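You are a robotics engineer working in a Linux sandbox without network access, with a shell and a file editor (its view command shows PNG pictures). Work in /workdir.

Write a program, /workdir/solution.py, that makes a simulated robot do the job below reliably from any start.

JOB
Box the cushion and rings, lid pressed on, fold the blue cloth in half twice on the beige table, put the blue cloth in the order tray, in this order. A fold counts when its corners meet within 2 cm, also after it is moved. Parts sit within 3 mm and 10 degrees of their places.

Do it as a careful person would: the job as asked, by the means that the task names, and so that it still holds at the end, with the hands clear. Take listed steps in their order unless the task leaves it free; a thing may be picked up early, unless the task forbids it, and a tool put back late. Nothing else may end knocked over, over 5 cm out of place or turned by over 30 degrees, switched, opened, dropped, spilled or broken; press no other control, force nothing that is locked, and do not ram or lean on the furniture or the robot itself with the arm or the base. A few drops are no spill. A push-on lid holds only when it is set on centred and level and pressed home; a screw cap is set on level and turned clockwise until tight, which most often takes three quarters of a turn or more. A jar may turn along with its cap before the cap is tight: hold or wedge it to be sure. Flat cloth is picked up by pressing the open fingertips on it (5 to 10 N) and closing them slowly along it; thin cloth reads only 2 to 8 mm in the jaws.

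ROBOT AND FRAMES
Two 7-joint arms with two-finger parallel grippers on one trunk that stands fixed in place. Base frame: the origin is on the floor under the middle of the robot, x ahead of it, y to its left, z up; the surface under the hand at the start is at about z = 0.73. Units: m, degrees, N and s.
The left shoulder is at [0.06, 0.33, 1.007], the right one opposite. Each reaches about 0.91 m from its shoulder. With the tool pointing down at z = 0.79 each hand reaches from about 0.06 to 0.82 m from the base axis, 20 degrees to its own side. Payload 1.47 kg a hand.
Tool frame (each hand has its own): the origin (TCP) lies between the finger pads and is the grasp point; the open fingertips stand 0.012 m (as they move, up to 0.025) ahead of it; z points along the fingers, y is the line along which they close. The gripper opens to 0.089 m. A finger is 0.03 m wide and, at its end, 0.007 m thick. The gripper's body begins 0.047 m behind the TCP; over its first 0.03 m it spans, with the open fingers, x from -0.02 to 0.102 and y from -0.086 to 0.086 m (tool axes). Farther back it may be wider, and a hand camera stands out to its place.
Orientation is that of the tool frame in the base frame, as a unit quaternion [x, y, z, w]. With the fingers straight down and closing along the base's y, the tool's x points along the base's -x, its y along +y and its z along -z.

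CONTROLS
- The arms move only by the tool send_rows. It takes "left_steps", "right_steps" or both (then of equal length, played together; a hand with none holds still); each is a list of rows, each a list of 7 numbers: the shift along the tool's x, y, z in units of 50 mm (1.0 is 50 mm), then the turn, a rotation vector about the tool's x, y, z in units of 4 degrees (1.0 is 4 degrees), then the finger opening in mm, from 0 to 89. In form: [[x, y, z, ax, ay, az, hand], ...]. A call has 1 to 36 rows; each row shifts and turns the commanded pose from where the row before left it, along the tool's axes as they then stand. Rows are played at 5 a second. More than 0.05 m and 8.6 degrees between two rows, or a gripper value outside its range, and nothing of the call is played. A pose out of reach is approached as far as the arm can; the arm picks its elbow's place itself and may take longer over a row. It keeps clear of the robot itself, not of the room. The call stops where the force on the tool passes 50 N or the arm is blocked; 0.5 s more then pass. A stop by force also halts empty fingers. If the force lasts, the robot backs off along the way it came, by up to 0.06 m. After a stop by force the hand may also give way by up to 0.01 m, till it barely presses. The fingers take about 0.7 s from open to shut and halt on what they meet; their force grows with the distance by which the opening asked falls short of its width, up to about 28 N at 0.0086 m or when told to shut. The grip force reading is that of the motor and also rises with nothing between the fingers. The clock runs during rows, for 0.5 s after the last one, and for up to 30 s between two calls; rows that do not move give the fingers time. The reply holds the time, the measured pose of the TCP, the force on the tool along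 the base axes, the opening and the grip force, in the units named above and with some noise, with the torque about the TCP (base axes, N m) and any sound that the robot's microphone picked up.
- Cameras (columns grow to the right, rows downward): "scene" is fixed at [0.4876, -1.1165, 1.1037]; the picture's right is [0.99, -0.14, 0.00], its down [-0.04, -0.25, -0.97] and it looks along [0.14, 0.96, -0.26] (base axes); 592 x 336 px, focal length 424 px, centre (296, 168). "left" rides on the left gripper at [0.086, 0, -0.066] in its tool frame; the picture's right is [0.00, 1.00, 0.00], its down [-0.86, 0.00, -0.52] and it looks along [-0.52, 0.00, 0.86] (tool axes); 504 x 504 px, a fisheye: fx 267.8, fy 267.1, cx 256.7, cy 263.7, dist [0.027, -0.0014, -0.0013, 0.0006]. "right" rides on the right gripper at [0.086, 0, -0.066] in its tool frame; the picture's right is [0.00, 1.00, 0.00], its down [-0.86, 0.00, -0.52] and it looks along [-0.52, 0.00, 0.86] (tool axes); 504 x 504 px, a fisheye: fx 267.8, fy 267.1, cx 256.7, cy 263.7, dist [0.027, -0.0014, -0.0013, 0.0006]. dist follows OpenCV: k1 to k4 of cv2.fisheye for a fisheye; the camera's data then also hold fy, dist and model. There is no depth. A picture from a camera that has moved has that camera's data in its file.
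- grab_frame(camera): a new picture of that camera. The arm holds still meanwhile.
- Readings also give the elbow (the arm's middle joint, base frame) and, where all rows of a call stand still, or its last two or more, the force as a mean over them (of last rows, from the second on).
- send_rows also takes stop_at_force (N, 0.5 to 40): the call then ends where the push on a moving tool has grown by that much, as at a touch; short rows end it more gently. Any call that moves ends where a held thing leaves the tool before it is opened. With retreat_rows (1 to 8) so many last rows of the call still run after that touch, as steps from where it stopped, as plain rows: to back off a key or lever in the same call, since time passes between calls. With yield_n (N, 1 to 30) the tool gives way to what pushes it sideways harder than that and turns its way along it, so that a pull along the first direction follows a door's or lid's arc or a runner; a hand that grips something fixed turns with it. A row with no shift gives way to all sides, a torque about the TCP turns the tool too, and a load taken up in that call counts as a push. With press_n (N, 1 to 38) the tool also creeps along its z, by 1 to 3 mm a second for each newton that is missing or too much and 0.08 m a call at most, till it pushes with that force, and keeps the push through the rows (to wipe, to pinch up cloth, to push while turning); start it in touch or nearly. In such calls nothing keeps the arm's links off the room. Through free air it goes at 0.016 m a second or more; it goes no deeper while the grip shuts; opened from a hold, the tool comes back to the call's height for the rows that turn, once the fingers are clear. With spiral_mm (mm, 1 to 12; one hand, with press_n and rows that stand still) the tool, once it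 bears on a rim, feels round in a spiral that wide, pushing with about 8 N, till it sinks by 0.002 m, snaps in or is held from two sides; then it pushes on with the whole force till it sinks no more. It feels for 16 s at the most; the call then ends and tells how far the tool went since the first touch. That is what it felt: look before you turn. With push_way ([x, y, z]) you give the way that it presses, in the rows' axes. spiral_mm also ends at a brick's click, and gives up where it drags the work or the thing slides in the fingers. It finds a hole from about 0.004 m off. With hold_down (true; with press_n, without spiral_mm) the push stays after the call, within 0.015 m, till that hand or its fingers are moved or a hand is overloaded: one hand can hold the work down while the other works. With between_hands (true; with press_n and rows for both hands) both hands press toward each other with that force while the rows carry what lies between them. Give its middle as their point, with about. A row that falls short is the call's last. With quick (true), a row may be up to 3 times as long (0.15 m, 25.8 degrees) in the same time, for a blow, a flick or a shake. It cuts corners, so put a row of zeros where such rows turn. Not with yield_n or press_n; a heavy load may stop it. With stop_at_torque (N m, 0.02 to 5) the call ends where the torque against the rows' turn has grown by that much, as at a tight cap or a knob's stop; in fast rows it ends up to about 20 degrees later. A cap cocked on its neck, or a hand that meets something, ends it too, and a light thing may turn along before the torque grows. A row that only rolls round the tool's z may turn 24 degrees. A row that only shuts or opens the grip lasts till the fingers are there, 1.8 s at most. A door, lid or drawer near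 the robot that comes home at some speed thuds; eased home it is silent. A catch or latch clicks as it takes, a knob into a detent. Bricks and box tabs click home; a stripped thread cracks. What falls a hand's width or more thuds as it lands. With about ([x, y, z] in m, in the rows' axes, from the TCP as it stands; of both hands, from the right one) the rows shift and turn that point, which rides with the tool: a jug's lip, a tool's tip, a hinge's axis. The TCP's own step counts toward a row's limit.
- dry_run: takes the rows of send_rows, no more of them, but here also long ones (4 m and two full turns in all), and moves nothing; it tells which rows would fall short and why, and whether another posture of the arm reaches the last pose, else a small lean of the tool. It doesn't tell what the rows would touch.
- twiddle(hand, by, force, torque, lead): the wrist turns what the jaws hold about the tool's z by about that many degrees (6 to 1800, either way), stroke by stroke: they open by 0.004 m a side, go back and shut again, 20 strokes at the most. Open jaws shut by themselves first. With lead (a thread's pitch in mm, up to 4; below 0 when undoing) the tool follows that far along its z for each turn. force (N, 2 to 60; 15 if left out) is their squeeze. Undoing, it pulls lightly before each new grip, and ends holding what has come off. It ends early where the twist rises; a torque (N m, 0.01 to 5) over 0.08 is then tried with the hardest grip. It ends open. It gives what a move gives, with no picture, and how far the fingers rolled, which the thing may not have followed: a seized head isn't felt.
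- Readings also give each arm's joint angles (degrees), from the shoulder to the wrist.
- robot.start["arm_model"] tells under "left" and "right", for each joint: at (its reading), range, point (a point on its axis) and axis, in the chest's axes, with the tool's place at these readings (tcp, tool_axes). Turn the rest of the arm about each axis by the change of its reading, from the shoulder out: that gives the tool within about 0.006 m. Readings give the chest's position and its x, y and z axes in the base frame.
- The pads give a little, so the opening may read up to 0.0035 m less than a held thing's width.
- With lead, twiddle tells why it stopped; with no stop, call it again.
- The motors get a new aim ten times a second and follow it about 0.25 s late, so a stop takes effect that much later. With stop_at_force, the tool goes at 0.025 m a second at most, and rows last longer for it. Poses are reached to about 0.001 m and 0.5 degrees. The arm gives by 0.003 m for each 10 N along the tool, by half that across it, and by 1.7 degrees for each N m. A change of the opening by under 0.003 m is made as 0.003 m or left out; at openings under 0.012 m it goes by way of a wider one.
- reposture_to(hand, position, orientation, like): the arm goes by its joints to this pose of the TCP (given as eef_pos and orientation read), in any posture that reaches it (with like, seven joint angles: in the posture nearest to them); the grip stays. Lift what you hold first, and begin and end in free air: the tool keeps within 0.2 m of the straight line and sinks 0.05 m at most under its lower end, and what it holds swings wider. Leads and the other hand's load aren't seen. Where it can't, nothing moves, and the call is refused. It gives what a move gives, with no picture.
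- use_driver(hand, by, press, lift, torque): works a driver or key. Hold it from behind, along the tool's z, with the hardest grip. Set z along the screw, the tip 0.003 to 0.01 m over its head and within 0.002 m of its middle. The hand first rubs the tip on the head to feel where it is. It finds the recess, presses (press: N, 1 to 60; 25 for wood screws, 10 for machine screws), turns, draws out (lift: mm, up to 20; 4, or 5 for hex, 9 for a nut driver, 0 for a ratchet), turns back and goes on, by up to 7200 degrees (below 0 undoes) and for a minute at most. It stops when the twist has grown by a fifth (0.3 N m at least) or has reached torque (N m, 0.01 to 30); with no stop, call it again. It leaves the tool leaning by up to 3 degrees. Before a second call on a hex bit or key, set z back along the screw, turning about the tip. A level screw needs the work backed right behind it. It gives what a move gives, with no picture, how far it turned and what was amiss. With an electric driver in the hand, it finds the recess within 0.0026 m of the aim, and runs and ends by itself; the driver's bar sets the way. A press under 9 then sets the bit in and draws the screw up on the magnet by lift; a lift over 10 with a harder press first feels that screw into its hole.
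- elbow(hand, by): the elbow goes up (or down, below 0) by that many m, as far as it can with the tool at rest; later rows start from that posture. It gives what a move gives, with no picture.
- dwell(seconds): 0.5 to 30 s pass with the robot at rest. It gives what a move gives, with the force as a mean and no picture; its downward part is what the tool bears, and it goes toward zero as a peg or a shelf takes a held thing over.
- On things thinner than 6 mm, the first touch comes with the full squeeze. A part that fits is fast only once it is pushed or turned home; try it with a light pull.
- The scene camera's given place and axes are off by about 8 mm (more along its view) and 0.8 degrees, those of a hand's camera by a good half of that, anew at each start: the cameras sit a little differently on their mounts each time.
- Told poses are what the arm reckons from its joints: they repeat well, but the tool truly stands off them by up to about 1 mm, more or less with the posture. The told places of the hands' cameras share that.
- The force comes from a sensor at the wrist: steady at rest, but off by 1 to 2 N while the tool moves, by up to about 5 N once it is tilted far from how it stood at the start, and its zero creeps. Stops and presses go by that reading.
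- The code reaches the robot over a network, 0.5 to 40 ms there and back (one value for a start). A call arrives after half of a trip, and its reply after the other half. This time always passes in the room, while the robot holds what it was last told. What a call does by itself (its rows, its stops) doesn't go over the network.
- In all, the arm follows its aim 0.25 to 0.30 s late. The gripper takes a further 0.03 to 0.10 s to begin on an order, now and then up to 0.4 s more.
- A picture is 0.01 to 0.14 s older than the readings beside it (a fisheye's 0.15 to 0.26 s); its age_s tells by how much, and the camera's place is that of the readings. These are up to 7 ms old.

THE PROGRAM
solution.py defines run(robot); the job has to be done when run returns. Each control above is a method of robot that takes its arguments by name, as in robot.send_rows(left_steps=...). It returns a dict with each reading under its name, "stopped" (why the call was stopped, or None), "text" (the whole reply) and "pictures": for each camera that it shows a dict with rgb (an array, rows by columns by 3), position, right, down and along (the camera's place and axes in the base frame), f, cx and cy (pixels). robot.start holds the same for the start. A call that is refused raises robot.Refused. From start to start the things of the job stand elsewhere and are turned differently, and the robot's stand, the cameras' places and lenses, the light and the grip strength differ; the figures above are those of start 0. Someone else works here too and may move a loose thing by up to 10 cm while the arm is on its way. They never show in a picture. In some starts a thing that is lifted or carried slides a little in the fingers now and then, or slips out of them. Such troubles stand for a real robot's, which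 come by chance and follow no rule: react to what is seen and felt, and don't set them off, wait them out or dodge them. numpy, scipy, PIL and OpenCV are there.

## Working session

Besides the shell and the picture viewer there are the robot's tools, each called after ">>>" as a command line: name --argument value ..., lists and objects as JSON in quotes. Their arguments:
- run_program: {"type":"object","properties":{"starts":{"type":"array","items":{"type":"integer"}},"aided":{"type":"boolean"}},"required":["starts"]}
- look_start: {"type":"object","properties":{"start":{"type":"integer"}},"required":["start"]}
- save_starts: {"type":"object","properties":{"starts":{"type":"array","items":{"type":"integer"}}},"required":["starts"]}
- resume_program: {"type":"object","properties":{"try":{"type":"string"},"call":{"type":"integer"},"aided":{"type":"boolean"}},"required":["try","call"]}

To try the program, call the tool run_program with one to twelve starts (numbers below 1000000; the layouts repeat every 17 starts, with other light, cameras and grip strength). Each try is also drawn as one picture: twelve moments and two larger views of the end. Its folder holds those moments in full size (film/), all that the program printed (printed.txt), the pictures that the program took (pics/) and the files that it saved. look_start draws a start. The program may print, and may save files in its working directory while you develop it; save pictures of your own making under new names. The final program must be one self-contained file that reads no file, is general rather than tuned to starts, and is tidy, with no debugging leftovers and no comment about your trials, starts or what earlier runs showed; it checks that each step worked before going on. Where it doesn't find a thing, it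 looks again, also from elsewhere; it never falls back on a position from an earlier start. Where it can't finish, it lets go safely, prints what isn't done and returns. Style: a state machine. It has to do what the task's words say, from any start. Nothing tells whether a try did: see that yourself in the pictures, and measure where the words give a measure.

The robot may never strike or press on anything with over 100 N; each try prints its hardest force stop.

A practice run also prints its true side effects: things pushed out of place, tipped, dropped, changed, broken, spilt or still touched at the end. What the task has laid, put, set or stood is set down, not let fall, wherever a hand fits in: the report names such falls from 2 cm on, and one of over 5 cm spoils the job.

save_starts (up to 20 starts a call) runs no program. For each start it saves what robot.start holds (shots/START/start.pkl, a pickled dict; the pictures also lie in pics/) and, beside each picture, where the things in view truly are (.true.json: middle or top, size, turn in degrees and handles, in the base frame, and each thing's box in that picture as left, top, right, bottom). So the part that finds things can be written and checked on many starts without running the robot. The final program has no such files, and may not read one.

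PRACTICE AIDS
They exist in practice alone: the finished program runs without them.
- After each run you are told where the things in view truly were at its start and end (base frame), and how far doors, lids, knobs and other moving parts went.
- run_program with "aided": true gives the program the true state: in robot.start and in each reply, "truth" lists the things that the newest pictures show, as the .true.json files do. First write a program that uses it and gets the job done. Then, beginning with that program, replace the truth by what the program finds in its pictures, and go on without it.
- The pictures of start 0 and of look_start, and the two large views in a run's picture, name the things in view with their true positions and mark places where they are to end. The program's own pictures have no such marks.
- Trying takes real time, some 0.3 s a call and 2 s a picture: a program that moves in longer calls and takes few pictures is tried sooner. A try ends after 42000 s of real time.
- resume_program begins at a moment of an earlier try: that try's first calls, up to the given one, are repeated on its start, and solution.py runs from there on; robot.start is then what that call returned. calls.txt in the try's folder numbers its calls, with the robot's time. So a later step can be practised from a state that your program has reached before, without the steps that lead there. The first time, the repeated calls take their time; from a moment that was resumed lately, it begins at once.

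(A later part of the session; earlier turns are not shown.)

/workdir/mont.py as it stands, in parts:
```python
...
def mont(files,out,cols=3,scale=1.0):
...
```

```bash
cd /workdir && cat dev/camera.py dev/clothvis.py dev/dbg.py
```

```text
# --------------------------------------------------------------------------
# Cameras and colours
# --------------------------------------------------------------------------

class View:
    """A picture from a hand camera, with the camera's mounting error taken out.

    The error is a shift (m) and a rotation vector, both in the camera's axes.
    """

    def __init__(self, picture, mount=np.zeros(6)):
        self.rgb = np.ascontiguousarray(picture["rgb"])
        self.told_p = np.array(picture["position"], float)
        u, _, vt = np.linalg.svd(np.stack([picture[k] for k in ("right", "down", "along")], 1))
        self.told_R = u @ vt
        self.focal = np.array([picture["f"], picture.get("fy", picture["f"])], float)
        self.centre = np.array([picture["cx"], picture["cy"]], float)
        self.dist = np.array(picture["dist"], float)
        self.remount(mount)

    def remount(self, mount):
        self.p = self.told_p + self.told_R @ mount[:3]
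        self.R = self.told_R @ rotation(mount[3:])

    def bend(self, angle):
        k, square = self.dist, angle * angle
        return angle * (1 + square * (k[0] + square * (k[1] + square * (k[2] + square * k[3]))))

    def project(self, points):
        local = (np.asarray(points) - self.p) @ self.R
        radius = np.hypot(local[..., 0], local[..., 1]) + 1e-12
        scale = self.bend(np.arctan2(radius, local[..., 2])) / radius
        return self.centre + self.focal * local[..., :2] * scale[..., None]

    def rays(self, pixels):
        flat = (np.asarray(pixels, float) - self.centre) / self.focal
        radius = np.linalg.norm(flat, axis=-1) + 1e-12
        angle = radius.copy()
        for _ in range(6):
            angle += radius - self.bend(angle)
        local = np.concatenate([flat * (np.sin(angle) / radius)[..., None], np.cos(angle)[..., None]], -1)
        return local @ self.R.T

    def on_plane(self, pixels, z):
        rays = self.rays(pixels)
        return self.p + rays * ((z - self.p[2]) / np.minimum(rays[..., 2], -1e-3))[..., None]

    def sample(self, image, pixels):
        pixels = np.asarray(pixels, np.float32)
        return cv2.remap(image, pixels[..., 0], pixels[..., 1], cv2.INTER_LINEAR)


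class Grid:
    """A square raster on a level plane: rows run along x, columns along y."""

    def __init__(self, centre, half, cell):
        self.cell = cell
        self.size = int(round(2 * half / cell))
        self.origin = np.asarray(centre, float)[:2] - half

    def points(self, z):
        steps = np.arange(self.size) * self.cell
        return np.stack(np.broadcast_arrays(self.origin[0] + steps[:, None], self.origin[1] + steps[None, :], z), -1)

    def to_xy(self, pixels):
        return self.origin + np.asarray(pixels, float)[..., ::-1] * self.cell

    def to_pixels(self, xy):
        return ((np.asarray(xy, float)[..., :2] - self.origin) / self.cell)[..., ::-1]

    def warp(self, view, image, z):
        return view.sample(image, view.project(self.points(z)))


def tones(rgb, white):
    """Log brightness, green over red and blue over green, against the table's colour."""
    level = np.log(cv2.GaussianBlur(rgb.astype(np.float32), (0, 0), 0.8) + 4)
    green = level[..., 1] - level[..., 0] - white[0]
    blue = level[..., 2] - level[..., 1] - white[1]
    return level.mean(-1), green.astype(np.float32), blue.astype(np.float32)


def table_white(view):
    """The table's colour, from the brighter half of what lies under the camera."""
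    pixels = Grid(view.p, 0.2, 0.004).warp(view, view.rgb, TABLE_Z).reshape(-1, 3).astype(float)
    pixels = pixels[(pixels.sum(1) > np.percentile(pixels.sum(1), 50)) & (pixels.max(1) < 250)]
    level = np.log(pixels + 4)
    return np.median(level[:, 1] - level[:, 0]), np.median(level[:, 2] - level[:, 1])


TABLE_Z = 0.73
CLOTH_SIDE = 0.30


class Outline:
    """The cloth as seen from above."""

    def __init__(self, grid, mask):
        self.grid, self.mask = grid, mask
        contour = max(cv2.findContours(mask.astype(np.uint8), cv2.RETR_EXTERNAL, cv2.CHAIN_APPROX_NONE)[0], key=len)
        self.rim = grid.to_xy(contour[:, 0])
        self.vertices = grid.to_xy(cv2.approxPolyDP(contour, 0.004 / grid.cell, True)[:, 0])
        self.inside = grid.to_xy(np.argwhere(mask)[::3, ::-1])
        self.centre = self.inside.mean(0)
        self.cover = mask.sum() * grid.cell ** 2 / CLOTH_SIDE ** 2

    @classmethod
    def find(cls, view, white, around, z=TABLE_Z + 0.002):
        grid = Grid(around, 0.4, 0.001)
        level, green, blue = (grid.warp(view, tone, z) for tone in tones(view.rgb, white))
        mask = (blue > 0.21) & (green > 0.06) & (level > 2.3)
        mask = ndimage.binary_opening(mask, iterations=2)
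        labels, count = ndimage.label(mask)
        if count == 0:
            return None
        mask = ndimage.binary_fill_holes(labels == 1 + np.argmax(np.bincount(labels.ravel())[1:]))
        return cls(grid, mask) if mask.sum() * grid.cell ** 2 > 0.003 else None

    def inward(self, point, radius=0.045):
        near = self.inside[np.linalg.norm(self.inside - point, axis=1) < radius]
        return unit((near.mean(0) if len(near) else self.centre) - point)

    def ends(self):
        """The two points of the rim that lie farthest apart."""
        gaps = np.linalg.norm(self.vertices[:, None] - self.vertices[None], axis=2)
        first, second = np.unravel_index(np.argmax(gaps), gaps.shape)
        return self.vertices[first], self.vertices[second]

    def tips(self):
        """Convex vertices as (score, point); long straight legs at a right angle score best."""
        found = []
        for before, point, after in zip(np.roll(self.vertices, 1, 0), self.vertices, np.roll(self.vertices, -1, 0)):
            a, b = before - point, after - point
            if (unit(a) + unit(b)) @ self.inward(point, 0.02) < 0:
                continue
            angle = np.degrees(np.arccos(np.clip(unit(a) @ unit(b), -1, 1)))
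            legs = min(np.linalg.norm(a), 0.06) + min(np.linalg.norm(b), 0.06)
            found.append((legs + 0.5 * np.linalg.norm(point - self.centre) - 0.002 * max(0, angle - 92)
                          - 0.0005 * max(0, 75 - angle), point))
        return sorted(found, key=lambda tip: -tip[0])

    def square(self):
        """The corners of the spread cloth that explains most of this rim, and its support."""
        best = (-1.0, None)
        for a, b in zip(self.vertices, np.roll(self.vertices, -1, 0)):
            if np.linalg.norm(b - a) < 0.08:
                continue
            along = unit(b - a)
            near = self.rim[(np.abs((self.rim - a) @ [-along[1], along[0]]) < 0.005)
                            & (np.abs((self.rim - (a + b) / 2) @ along) < 0.45 * np.linalg.norm(b - a))]
            a = near.mean(0)
            along = np.linalg.svd(near - a, full_matrices=False)[2][0]
            across = np.array([-along[1], along[0]])
            across *= np.sign(across @ (self.centre - a))
            u, v = (self.rim - a) @ along, (self.rim - a) @ across
            for start in np.arange(u.max() - CLOTH_SIDE - 0.05, u.min() + 0.05, 0.003):
                depth = np.minimum(np.minimum(u - start, start + CLOTH_SIDE - u), np.minimum(v, CLOTH_SIDE - v))
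                support = (np.exp(-(depth / 0.007) ** 2).sum() - 0.5 * (depth < -0.015).sum()) * self.grid.cell
                if support > best[0]:
                    best = (support, np.array([a + (start + s * CLOTH_SIDE) * along + t * CLOTH_SIDE * across
                                               for s, t in ((0, 0), (1, 0), (1, 1), (0, 1))]))
        return best

    def span(self, a, b, band=0.012):
        """The first and last rim point on the side from a to b, and the share of it that the rim follows."""
        along = unit(b - a)
        u, v = (self.rim - a) @ along, (self.rim - a) @ [-along[1], along[0]]
        on = (np.abs(v) < band) & (u > -0.02) & (u < np.linalg.norm(b - a) + 0.02)
        if not on.any():
            return a, a, 0.0
        points, u, v = self.rim[on], u[on], np.abs(v[on])
        share = len(np.unique(np.round(u / 0.005))) * 0.005 / np.linalg.norm(b - a)
        return points[np.argmin(u + v)], points[np.argmax(u - v)], share
import pickle, time
def thing(r,name): return [t for t in r['truth'] if t['name']==name]
def cloth(r):
    t=thing(r,'blue cloth') if 'truth' in r else None
    return t[0] if t else None
def dproject(c,P):
    M=np.stack([c['right'],c['down'],c['along']]); X=(np.asarray(P)-c['position'])@M.T
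    r=np.hypot(X[...,0],X[...,1])+1e-12; th=np.arctan2(r,X[...,2]); k=c['dist']; t2=th*th
    s=th*(1+t2*(k[0]+t2*(k[1]+t2*(k[2]+t2*k[3]))))/r
    return np.stack([c['cx']+c['f']*s*X[...,0],c['cy']+c['fy']*s*X[...,1]],-1)
def dortho(c,cen,half=0.24,res=0.001,z=0.732):
    n=int(2*half/res); a=(np.arange(n)-n/2)*res
    P=np.stack(np.broadcast_arrays(cen[0]+a[:,None],cen[1]+a[None,:],z),-1)
    uv=dproject(c,P).astype(np.float32)
    return cv2.remap(c['rgb'],uv[...,0],uv[...,1],cv2.INTER_LINEAR)
NS=[0]; T0=time.time()
def show(b,h,tag=''):
    r=b.reading
    print(tag,h,'t',r['time'],'real',round(time.time()-T0),r[h+'_eef_pos'],'F',r[h+'_contact_force'],'w',r[h+'_grip_width'],r[h+'_grasp_force'],[v for k,v in r.items() if 'reach' in k] or '')
def top(b,h,cen,tag='',z=1.03):
    b.move(h,Pose([cen[0]-0.06,cen[1],z],180),rest=2); pic=b.picture(h); c=cloth(b.frame)
    im=dortho(pic,cen)[...,::-1].copy()
    if c:
        for i,q in enumerate(c['own_corners']):
            u=(int((q[1]-cen[1])*1000+240),int((q[0]-cen[0])*1000+240)); cv2.circle(im,u,2,(0,0,255),-1); cv2.putText(im,str(i),(u[0]+4,u[1]),0,0.5,(0,255,255),1)
        C=np.array(c['own_corners'])
        print(tag,'t',b.reading['time'],c['own_corners'],c['lies_open'],c['top_z'],np.linalg.norm(C-np.roll(C,1,0),axis=1).round(3))
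    cv2.putText(im,tag,(5,15),0,0.6,(0,255,255),1)
    cv2.imwrite(f'top{NS[0]:02d}.png',im); NS[0]+=1
    return c
def pinch(b,G,open_mm=40,z=0.73,f=7,n=6):
    b.follow({h:[b.pose(h).at_height(max(0.85,b.pose(h).p[2])),Pose(at(g,0.85),y),Pose(at(g,z+0.031),y)] for h,(g,y) in G.items()},jaw=open_mm)
    if b.short or b.stopped: print('approach',b.reading['text'])
    for h in G:
        b.set_jaws([h],open_mm,4,press_n=f)
        b.set_jaws([h],0,n,press_n=f); show(b,h,'closed')
PARK={'left':Pose([0.35,0.5,1.0],180),'right':Pose([0.35,-0.4,1.0],180)}
```

```bash
cd /workdir && cat dev/e7.py; cat mont.py tops.py; cat dev/t_col.py | head -40
```

```text
def reach_lean(hand,xy,z):
    out=np.asarray(xy)[:2]-SHOULDER[hand]; r=np.linalg.norm(out)
    for a in np.radians(np.arange(0,61,2.0)):
        if np.hypot(r-0.076*np.cos(a)-0.25*np.sin(a),z+0.25*np.cos(a)-0.076*np.sin(a)-1.007)<0.615: break
    return a*np.cross(-UP,at(unit(out),0))
def Y(h,g,a): return nearest_angle(a,mid_yaw(h,g),180)
class X:
    def __init__(s,robot):
        s.b=Rig(robot); s.robot=robot
        T=robot.start if thing(robot.start,'order tray') and thing(robot.start,'grey work board') else robot.grab_frame(camera='scene')
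        tray=thing(T,'order tray')[0]; board=thing(T,'grey work board')[0]
        s.x0=thing(T,'beige table')[0]['top'][0]-0.395
        a=np.radians(tray['yaw']); s.ymax=tray.get('top',tray.get('centre'))[1]-0.1175*(abs(np.cos(a))+abs(np.sin(a)))
        s.ymin=board['centre'][1]+0.13
        s.yc=(s.ymin+s.ymax)/2; s.cen=np.array([s.x0+0.2,s.yc]); print('zone',s.x0,s.ymin,s.ymax)
        s.white=None; s.tail=None
    def look(s,tag):
        b=s.b
        b.follow({'left':[b.pose('left').at_height(max(0.86,b.pose('left').p[2])),Pose([0.3,0.55,1.0],200)],'right':[b.pose('right').at_height(max(0.86,b.pose('right').p[2])),Pose([s.cen[0]-0.02,s.yc-0.07,1.02],180)]},rest=2)
        pic=b.picture('right'); v=View(pic)
        if s.white is None: s.white=table_white(v)
        o=Outline.find(v,s.white,s.cen); s.o=o; s.v=v
        im=dortho(pic,s.cen)[...,::-1].copy(); s.im=im
        c=cloth(b.frame); s.c=c
        if c:
            C=np.array(c['own_corners'])
            for i,q in enumerate(C): s.mark(q,(0,0,255),str(i))
            print(tag,'t',b.reading['time'],round(time.time()-T0),c['own_corners'],c['lies_open'],c['top_z'],np.linalg.norm(C-np.roll(C,1,0),axis=1).round(3),'cover',round(o.cover,2))
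        cv2.putText(im,tag,(5,15),0,0.6,(0,255,255),1); NS[0]+=1; s.save()
        return o
    def px(s,q): return (int((q[1]-s.cen[1])*1000+240),int((q[0]-s.cen[0])*1000+240))
    def mark(s,q,col,t=''):
        u=s.px(q); cv2.circle(s.im,u,2,col,-1); cv2.putText(s.im,t,(u[0]+4,u[1]),0,0.5,(0,255,255),1)
    def save(s): cv2.imwrite(f'top{NS[0]:02d}.png',s.im)
    def pinch(s,G,open_mm=40,f=6,n=3):
        b=s.b
        for h,(g,y) in G.items():
            d=direction(y+90)*open_mm/2000; cv2.line(s.im,s.px(g-d),s.px(g+d),(0,255,0),1); s.mark(g,(0,255,0),h[0])
        s.save()
        paths={h:[b.pose(h).at_height(max(0.85,b.pose(h).p[2])),Pose(at(g,0.85),y),Pose(at(g,0.80),y)] for h,(g,y) in G.items()}
        if 'right' not in G: paths['right']=[PARK['right']]*3
        if not b.follow(paths,jaw=open_mm): print('approach',b.reading['text'][-400:])
        b.follow({h:[Pose(at(g,0.759),y)] for h,(g,y) in G.items()},step=0.012,stop_at_force=6)
        b.set_jaws(G,open_mm,2,press_n=f)
        b.set_jaws(G,0,n,press_n=f)
        for h in G: show(b,h,'closed')
    def slope(s,P,H,zlow,run):
        zt=0.755+H
        L=[P(0.07,zt-0.025),P(run-0.015,zlow),P(run,zlow)]
        if not s.b.follow({h:[q[h] for q in L] for h in L[0]},step=0.028): print('slope',s.b.reading['text'][-400:])
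    def hang(s,tip):
        b=s.b; d=s.o.inward(tip); g=tip+0.025*d
        s.pinch({'left':(g,Y('left',g,heading(d)))})
        z=np.array([max(s.x0+0.06,0.30),s.yc+0.10]); a=z+0.46*direction(-32); e=unit(z-a); y=b.pose('left').yaw
        def P(d,zz): return {'left':Pose(at(a+d*e,zz),y,reach_lean('left',a+d*e,zz))}
        if not b.move('left',b.pose('left').at_height(0.9),P(0.15,1.17)['left'],P(0,1.165)['left'],rest=3): print('hang',b.reading['text'][-400:])
        print('hang',cloth(s.robot.grab_frame(camera='scene'))['own_corners'])
        s.slope(P,0.385,0.765,0.46)
        b.set_jaws(['left'],30,1); s.tail=a; s.head=z
    def lay(s,G,H,yc):
        b=s.b; s.pinch(G); gl,gr=G['left'][0],G['right'][0]; s.tail=None
        w=np.linalg.norm(gl-gr)/2+0.002
        rot=nearest_angle(90-heading(gl-gr),0); yl=b.pose('left').yaw+rot; yr=b.pose('right').yaw+rot
        run=H+0.08; xs=max(s.x0+0.05,0.30)+run
        def Q(h,xy,z,y): return Pose(at(xy,z),y,reach_lean(h,xy,z))
        def P(d,z): return {'left':Q('left',[xs-d,yc+w],z,yl),'right':Q('right',[xs-d,yc-w],z,yr)}
        L=[{h:b.pose(h).at_height(0.85) for h in PARK}]
        for k in np.linspace(0,1,5)[1:]:
            m=(gl+gr)/2*(1-k)+k*np.array([xs-0.08,yc]); e=direction(heading(gl-gr)+k*rot)*w; z=0.85+k*(0.80+H-0.85)
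            L.append({'left':Q('left',m+e,z,yl-(1-k)*rot),'right':Q('right',m-e,z,yr-(1-k)*rot)})
        L.append(P(0,0.77+H))
        if not b.follow({h:[q[h] for q in L] for h in PARK},rest=3): print('lift',b.reading['text'][-400:])
        print('hang',cloth(s.robot.grab_frame(camera='scene'))['own_corners'],b.force('left'),b.force('right'),b.width('left'),b.width('right'))
        s.slope(P,H,0.762,run)
        b.set_jaws(PARK,30,1)
    def step(s,k):
        o=s.look(f'step{k}')
        sup,Q=o.square()
        if Q is not None:
            cv2.polylines(s.im,[np.array([s.px(q) for q in Q])],True,(255,255,255),1); s.save()
            spans=[o.span(Q[i],Q[(i+1)%4]) for i in range(4)]
            print('support',round(sup,2),[round(float(x[2]),2) for x in spans])
        if o.cover>0.93 and sup>0.9: return True
        if o.cover>0.48 and sup>0.4:
            a,c,_=max(spans,key=lambda x:min(x[2],1)+0.15*abs(unit(x[0]-x[1])[1])+0.3*(x[0]+x[1])[0]*(-1 if o.cover>0.8 else 0))
            if a[1]<c[1]: a,c=c,a
            G={}
            for h,t in (('left',a),('right',c)):
                d=o.inward(t); g=t+0.025*d; G[h]=(g,Y(h,g,heading(d)))
            s.lay(G,0.275,s.yc); return
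        a,c=o.ends()
        if np.linalg.norm(a-c)>0.35 and k>0:
            if a[1]<c[1]: a,c=c,a
            d=o.inward(a); g=a+0.025*d; G={'left':(g,Y('left',g,heading(d)))}
            ring=o.rim[np.abs(np.linalg.norm(o.rim-c,axis=1)-0.09)<0.002]
            e=ring[np.argmax(np.linalg.norm(ring-a,axis=1))]
            d=o.inward(e,0.03); g=e+0.018*d; G['right']=(g,Y('right',g,heading(d)))
            s.lay(G,0.23,min(s.yc,s.ymax-0.21)); return
        if s.tail is not None: s.hang(o.rim[np.argmax(np.linalg.norm(o.rim-s.head,axis=1))])
        else: s.hang(min(o.vertices,key=lambda v:np.linalg.norm(v-SHOULDER['left'])))
def run(robot):
    import sys; sys.stdout=open('log.txt','w',1)
    x=X(robot)
    for k in range(4):
        if x.step(k): break
    else: x.look('end')
import cv2, numpy as np, sys
def mont(files,out,cols=3,scale=1.0):
    ims=[cv2.imread(f) if isinstance(f,str) else f for f in files]
    h=max(i.shape[0] for i in ims); w=max(i.shape[1] for i in ims)
    rows=(len(ims)+cols-1)//cols
    M=np.zeros((rows*h,cols*w,3),np.uint8)
    for k,i in enumerate(ims):
        M[(k//cols)*h:(k//cols)*h+i.shape[0],(k%cols)*w:(k%cols)*w+i.shape[1]]=i
    if scale!=1: M=cv2.resize(M,None,fx=scale,fy=scale,interpolation=cv2.INTER_AREA if scale<1 else cv2.INTER_CUBIC)
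    cv2.imwrite(out,M)
if __name__=='__main__':
    mont(sys.argv[4:],sys.argv[1],int(sys.argv[2]),float(sys.argv[3]))
import sys,glob,cv2,numpy as np
from mont import mont
runs=sorted(glob.glob(f'runs/{sys.argv[1]}*')); sc=float(sys.argv[2]) if len(sys.argv)>2 else 0.65
L=[sorted(glob.glob(r+'/top*.png')) for r in runs]; n=max(map(len,L)); F=[]
for r,l in zip(runs,L):
    l=[cv2.imread(f) for f in l]
    if l: cv2.putText(l[0],r.split('_')[-1],(5,45),0,0.8,(0,255,0),2)
    F+=l+[np.zeros((10,10,3),np.uint8)]*(n-len(l))
mont(F,'v/a.png',n,sc)
import pickle, json, sys
exec(open('dev/motion.py').read()); exec(open('dev/camera.py').read())
def truth(i):
    T={}
    for c in ['scene','right','left']:
        for t in json.load(open(f'shots/{i}/pics/000_{c}.true.json'))['things']:
            t.pop('box',None); T[json.dumps(t)]=t
    return list(T.values())
for i in range(17):
    s=pickle.load(open(f'shots/{i}/start.pkl','rb')); T=truth(i)
    def get(n): return [t for t in T if t['name']==n][0]
    out=[]
    for cam in ('right','left'):
        v=View(s['pictures'][cam]); im=cv2.GaussianBlur(v.rgb.astype(np.float32),(0,0),1.2)
        def col(p): return v.sample(im,v.project(np.array(p))[None,None])[0,0]
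        tc=get('beige table')['top']; tab=col([tc[0]+0.15,(v.p[1]+tc[1])/2,0.73])
        def f(p):
            l=np.log((col(p)+4)/(tab+4)); return '%5.2f %5.2f %5.2f|'%(l[1],l[2]-l[0],l[2]-l[1])
        if cam=='right':
            out+=[str(tab.round().astype(int)).ljust(14),'lid',f(np.array(get('ring box lid')['centre'])+[0,0,0.015]),'box',f(get('ring box')['centre']),'brd',f(get('grey work board')['centre'])]
        else:
            tr=get('order tray'); out+=['clo',f(get('blue cloth')['centre']),'tray',f(tr.get('top',tr.get('centre')))]
    print(i,*out)
```

View /workdir/start0/pics/000_right.png

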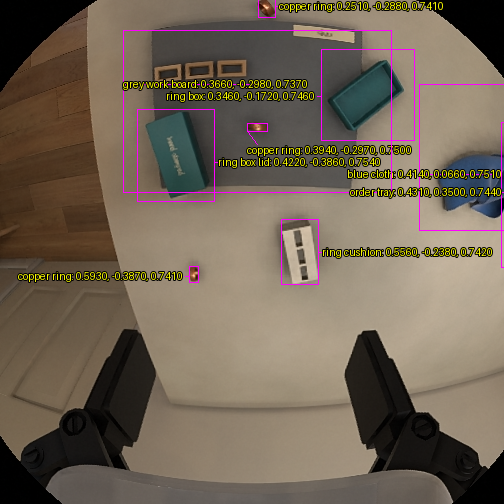

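```bash
cd /workdir && ls runs runs/002_start0 runs/002_start0/pics && cat dev/e1.py && python3 -c "
import json
for t in json.load(open('shots/0/pics/000_right.true.json'))['things']: print(t)
"; cat shots/0/pics/000_right.true.json | head -c 600
```

```text
runs:
002_start0
003_start0
004_start10
004_start4
005_start0
006_start0
007_start10
007_start4
008_start4
008_start5
008_start6
008_start9
009_start16
009_start4
009_start5
009_start6
009_start8
009_start9
010_start4

runs/002_start0:
calls.txt
e1.pkl
film
film.png
pics
printed.txt
solution.py

runs/002_start0/pics:
000_left.json
000_left.png
000_right.json
000_right.png
000_scene.json
000_scene.png
003_right.json
003_right.png
007_right.json
007_right.png
010_right.json
010_right.png
014_right.json
014_right.png
017_right.json
017_right.png
021_right.json
021_right.png
024_right.json
024_right.png
028_right.json
028_right.png
def run(robot):
    b=Bot(robot)
    print(type(robot.start['truth']), str(robot.start['truth'])[:300])
    T=robot.start
    out=[]
    h='right'
    first=True
    for name in ['ring cushion','ring box','ring box lid','copper ring']:
        t=thing(T,name)[0]; c=np.array(t['centre'])
        for dy in (0,90):
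            yaw=(t['yaw']+dy+90)%180-90
            R=down(yaw)
            p=c+R@np.array([-0.03,0,-0.055]) 
            t0=time.time()
            b.move(h,[*b.pose(h)[0][:2],0.86]); 
            r=b.path(h,[([p[0],p[1],0.86],R),(p,R)])
            t1=time.time()
            if first: print(r['text'], list(r.keys()), list(r['pictures'].keys()))
            pic=b.snap(h)
            if first: print(b.lastpic['text'], list(b.lastpic.keys()), list(b.lastpic['pictures'].keys()))
            first=False
            print(name,yaw,p.round(4),b.last[h+'_eef_pos'],b.last['right_joint angles'],'real',round(t1-t0,1),round(time.time()-t1,1),b.last['time'])
            out.append((name,pic,b.pose(h),b.lastpic.get('truth')))
    pickle.dump(out,open('e1.pkl','wb'))
{'name': 'ring box', 'centre': [0.346, -0.172, 0.746], 'size': [0.09, 0.044, 0.016], 'yaw': 132.0, 'tilt': 10, 'foot_top_z': [0.73, 0.762], 'box': [321, 49, 414, 140]}
{'name': 'ring cushion', 'centre': [0.556, -0.238, 0.742], 'size': [0.083, 0.037, 0.024], 'yaw': -166.0, 'tilt': 0, 'foot_top_z': [0.73, 0.754], 'box': [281, 219, 318, 284]}
{'name': 'copper ring', 'centre': [0.394, -0.297, 0.75], 'size': [0.022, 0.008, 0.022], 'yaw': -97.0, 'tilt': 0, 'foot_top_z': [0.739, 0.761], 'box': [247, 123, 267, 131]}
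{'name': 'copper ring', 'centre': [0.593, -0.387, 0.741], 'size': [0.022, 0.008, 0.022], 'yaw': 5.0, 'tilt': 0, 'foot_top_z': [0.73, 0.752], 'box': [189, 266, 198, 282]}
{'name': 'copper ring', 'centre': [0.251, -0.288, 0.741], 'size': [0.022, 0.008, 0.022], 'yaw': -143.0, 'tilt': 0, 'foot_top_z': [0.73, 0.752], 'box': [258, -1, 275, 17]}
{'name': 'ring box lid', 'centre': [0.422, -0.386, 0.754], 'size': [0.09, 0.044, 0.031], 'yaw': 14.0, 'tilt': 0, 'foot_top_z': [0.739, 0.77], 'box': [137, 109, 214, 201]}
{'name': 'blue cloth', 'centre': [0.414, 0.066, 0.751], 'corners': [[0.319, 0.152, 0.731], [0.431, -0.045, 0.731], [0.484, -0.017, 0.74], [0.392, 0.15, 0.756]], 'top_z': 0.815, 'own_corners': [[0.482, 0.007, 0.731], [0.414, 0.086, 0.731], [0.319, 0.152, 0.731], [0.475, 0.034, 0.736]], 'lies_open': 0.18, 'box': [419, 84, 564, 230]}
{'name': 'beige table', 'top': [0.596, 0.052, 0.73], 'size': [1.117, 0.79], 'yaw': 90.0}
{'name': 'order tray', 'top': [0.431, 0.35, 0.734], 'size': [0.228, 0.228], 'yaw': -103.0}
{'name': 'grey work board', 'centre': [0.366, -0.298, 0.737], 'size': [0.24, 0.2, 0.015], 'yaw': -90.0, 'tilt': 0, 'foot_top_z': [0.73, 0.745], 'box': [123, 30, 391, 192]}
{'name': 'order tray', 'centre': [0.431, 0.35, 0.744], 'size': [0.235, 0.235, 0.028], 'yaw': -103.0, 'tilt': 0, 'foot_top_z': [0.73, 0.758], 'box': [501, 122, 570, 267]}
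{"time_s": 0.0, "things": [{"name": "ring box", "centre": [0.346, -0.172, 0.746], "size": [0.09, 0.044, 0.016], "yaw": 132.0, "tilt": 10, "foot_top_z": [0.73, 0.762], "box": [321, 49, 414, 140]}, {"name": "ring cushion", "centre": [0.556, -0.238, 0.742], "size": [0.083, 0.037, 0.024], "yaw": -166.0, "tilt": 0, "foot_top_z": [0.73, 0.754], "box": [281, 219, 318, 284]}, {"name": "copper ring", "centre": [0.394, -0.297, 0.75], "size": [0.022, 0.008, 0.022], "yaw": -97.0, "tilt": 0, "foot_top_z": [0.739, 0.761], "box": [247, 123, 267, 131]}, {"name": "copper ring", "centre": [0.593, -0.387, 0.741]
```

```bash
cd /workdir && python3 mont.py v/a.png 4 0.9 runs/002_start0/pics/0{03,07,10,14,17,21,24,28}_right.png
```

```text
(no output)
```

View /workdir/v/a.png

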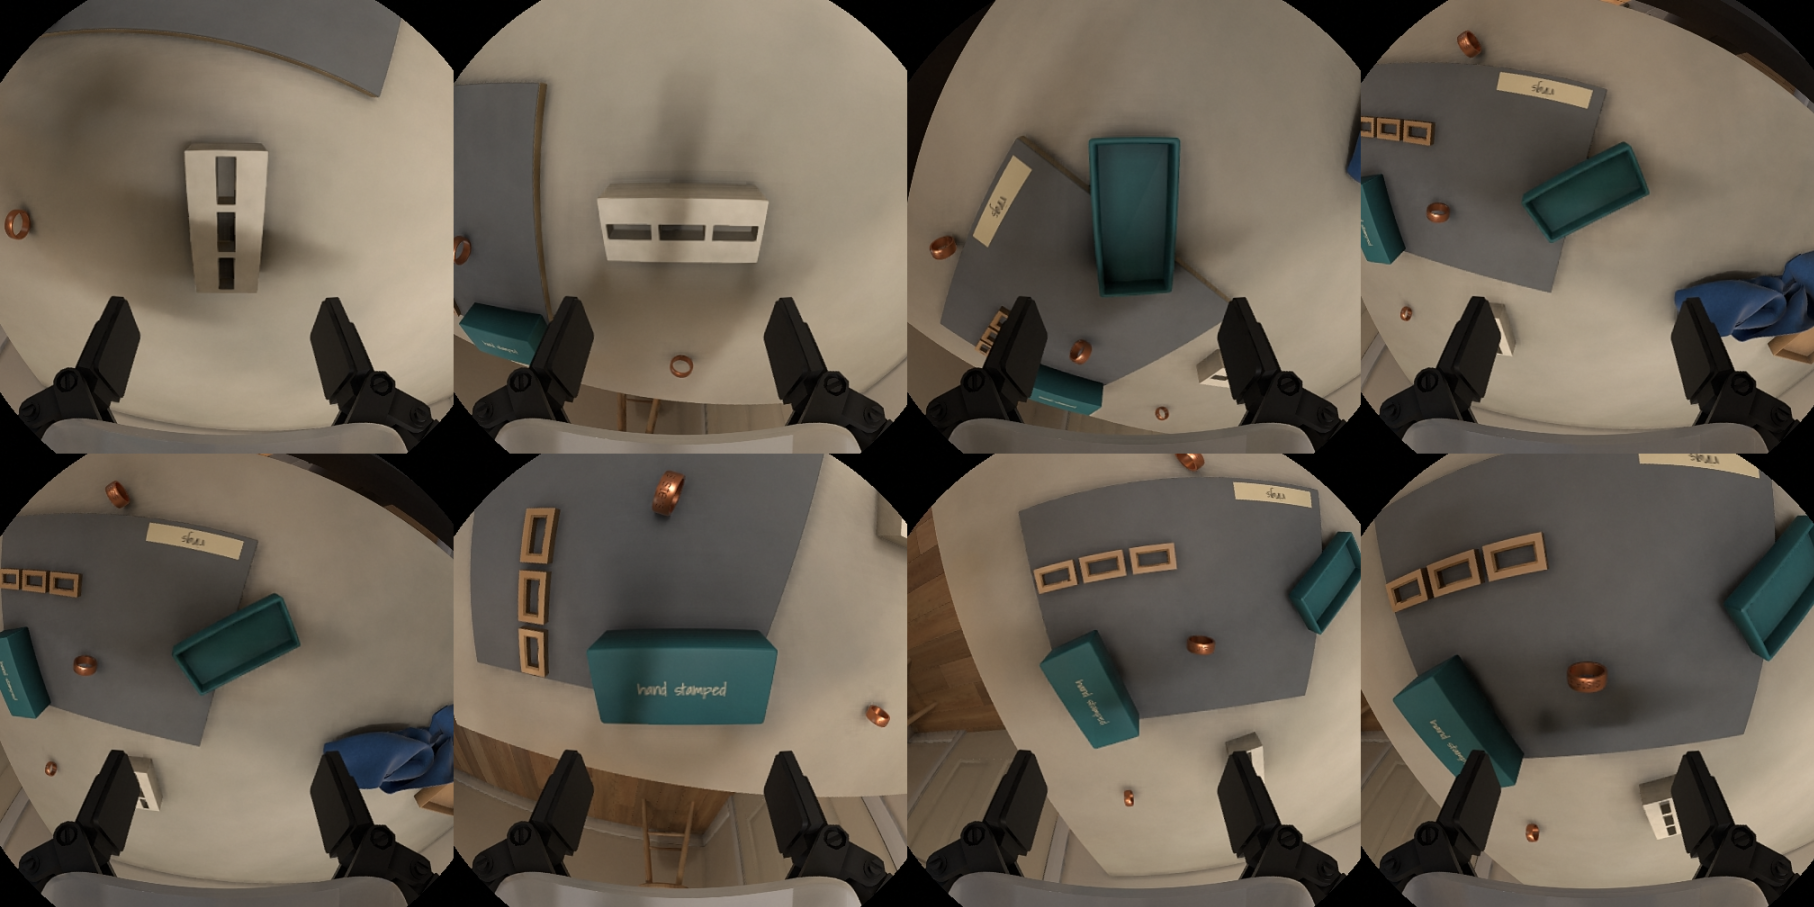

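```bash
cd /workdir && cat > dev/t_lay.py <<'EOF'
import pickle, json, sys, cv2, numpy as np
from mont import mont
def truth(i):
    T={}
    for c in ['scene','right','left']:
        for t in json.load(open(f'shots/{i}/pics/000_{c}.true.json'))['things']:
            t.pop('box',None); T[json.dumps(t)]=t
    return list(T.values())
ims=[]
for i in range(17):
    im=np.full((400,440,3),255,np.uint8); S=640
    px=lambda p:(int((p[1]+0.56)*S),int((p[0]-0.15)*S))
    for t in truth(i):
        c=t.get('centre',t.get('top'))
        if t['name']=='blue cloth':
            cv2.polylines(im,[np.array([px(q) for q in t['corners']])],True,(255,0,0),1); continue
        a=np.radians(t['yaw']); u=np.array([np.cos(a),np.sin(a)]); v=np.array([-u[1],u[0]])
        P=[np.array(c[:2])+s*u*t['size'][0]/2+r*v*t['size'][1]/2 for s,r in((1,1),(1,-1),(-1,-1),(-1,1))]
        col={'ring box':(0,160,0),'ring box lid':(160,160,0),'ring cushion':(200,0,200),'copper ring':(0,0,255)}.get(t['name'],(128,128,128))
        cv2.polylines(im,[np.array([px(q) for q in P])],True,col,1)
        if t.get('tilt'): cv2.putText(im,str(t['tilt']),px(c),0,0.4,(0,0,0),1)
    cv2.putText(im,str(i),(5,20),0,0.7,(0,0,0),2); ims.append(im)
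mont(ims,'v/a.png',5,0.9)
EOF
PYTHONPATH=. python3 dev/t_lay.py
```

```text
Traceback (most recent call last):
  File "/workdir/dev/t_lay.py", line 1, in <module>
    import pickle, json, sys, cv2, numpy as np
ModuleNotFoundError: No module named 'cv2'
```

View /workdir/v/a.png

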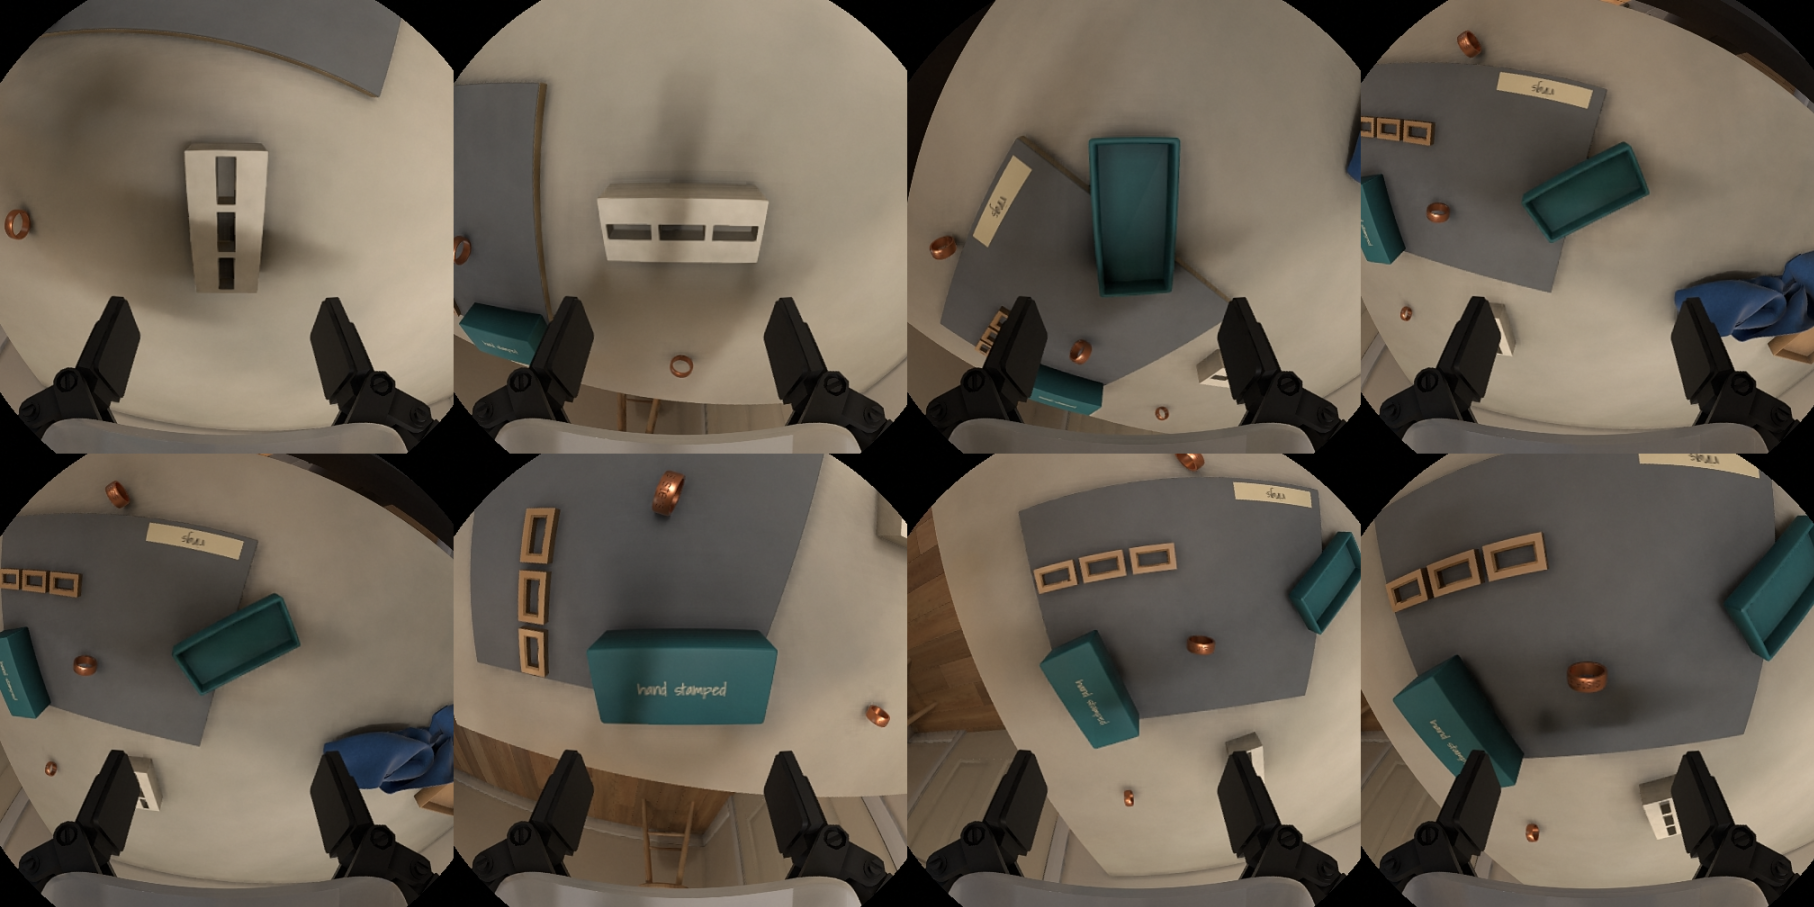

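```bash
cd /workdir && echo $PYTHONPATH && sed -i '1i import sys; sys.path.insert(0,"/workdir")' dev/t_lay.py && python3 dev/t_lay.py
```

```text
(no output)
```

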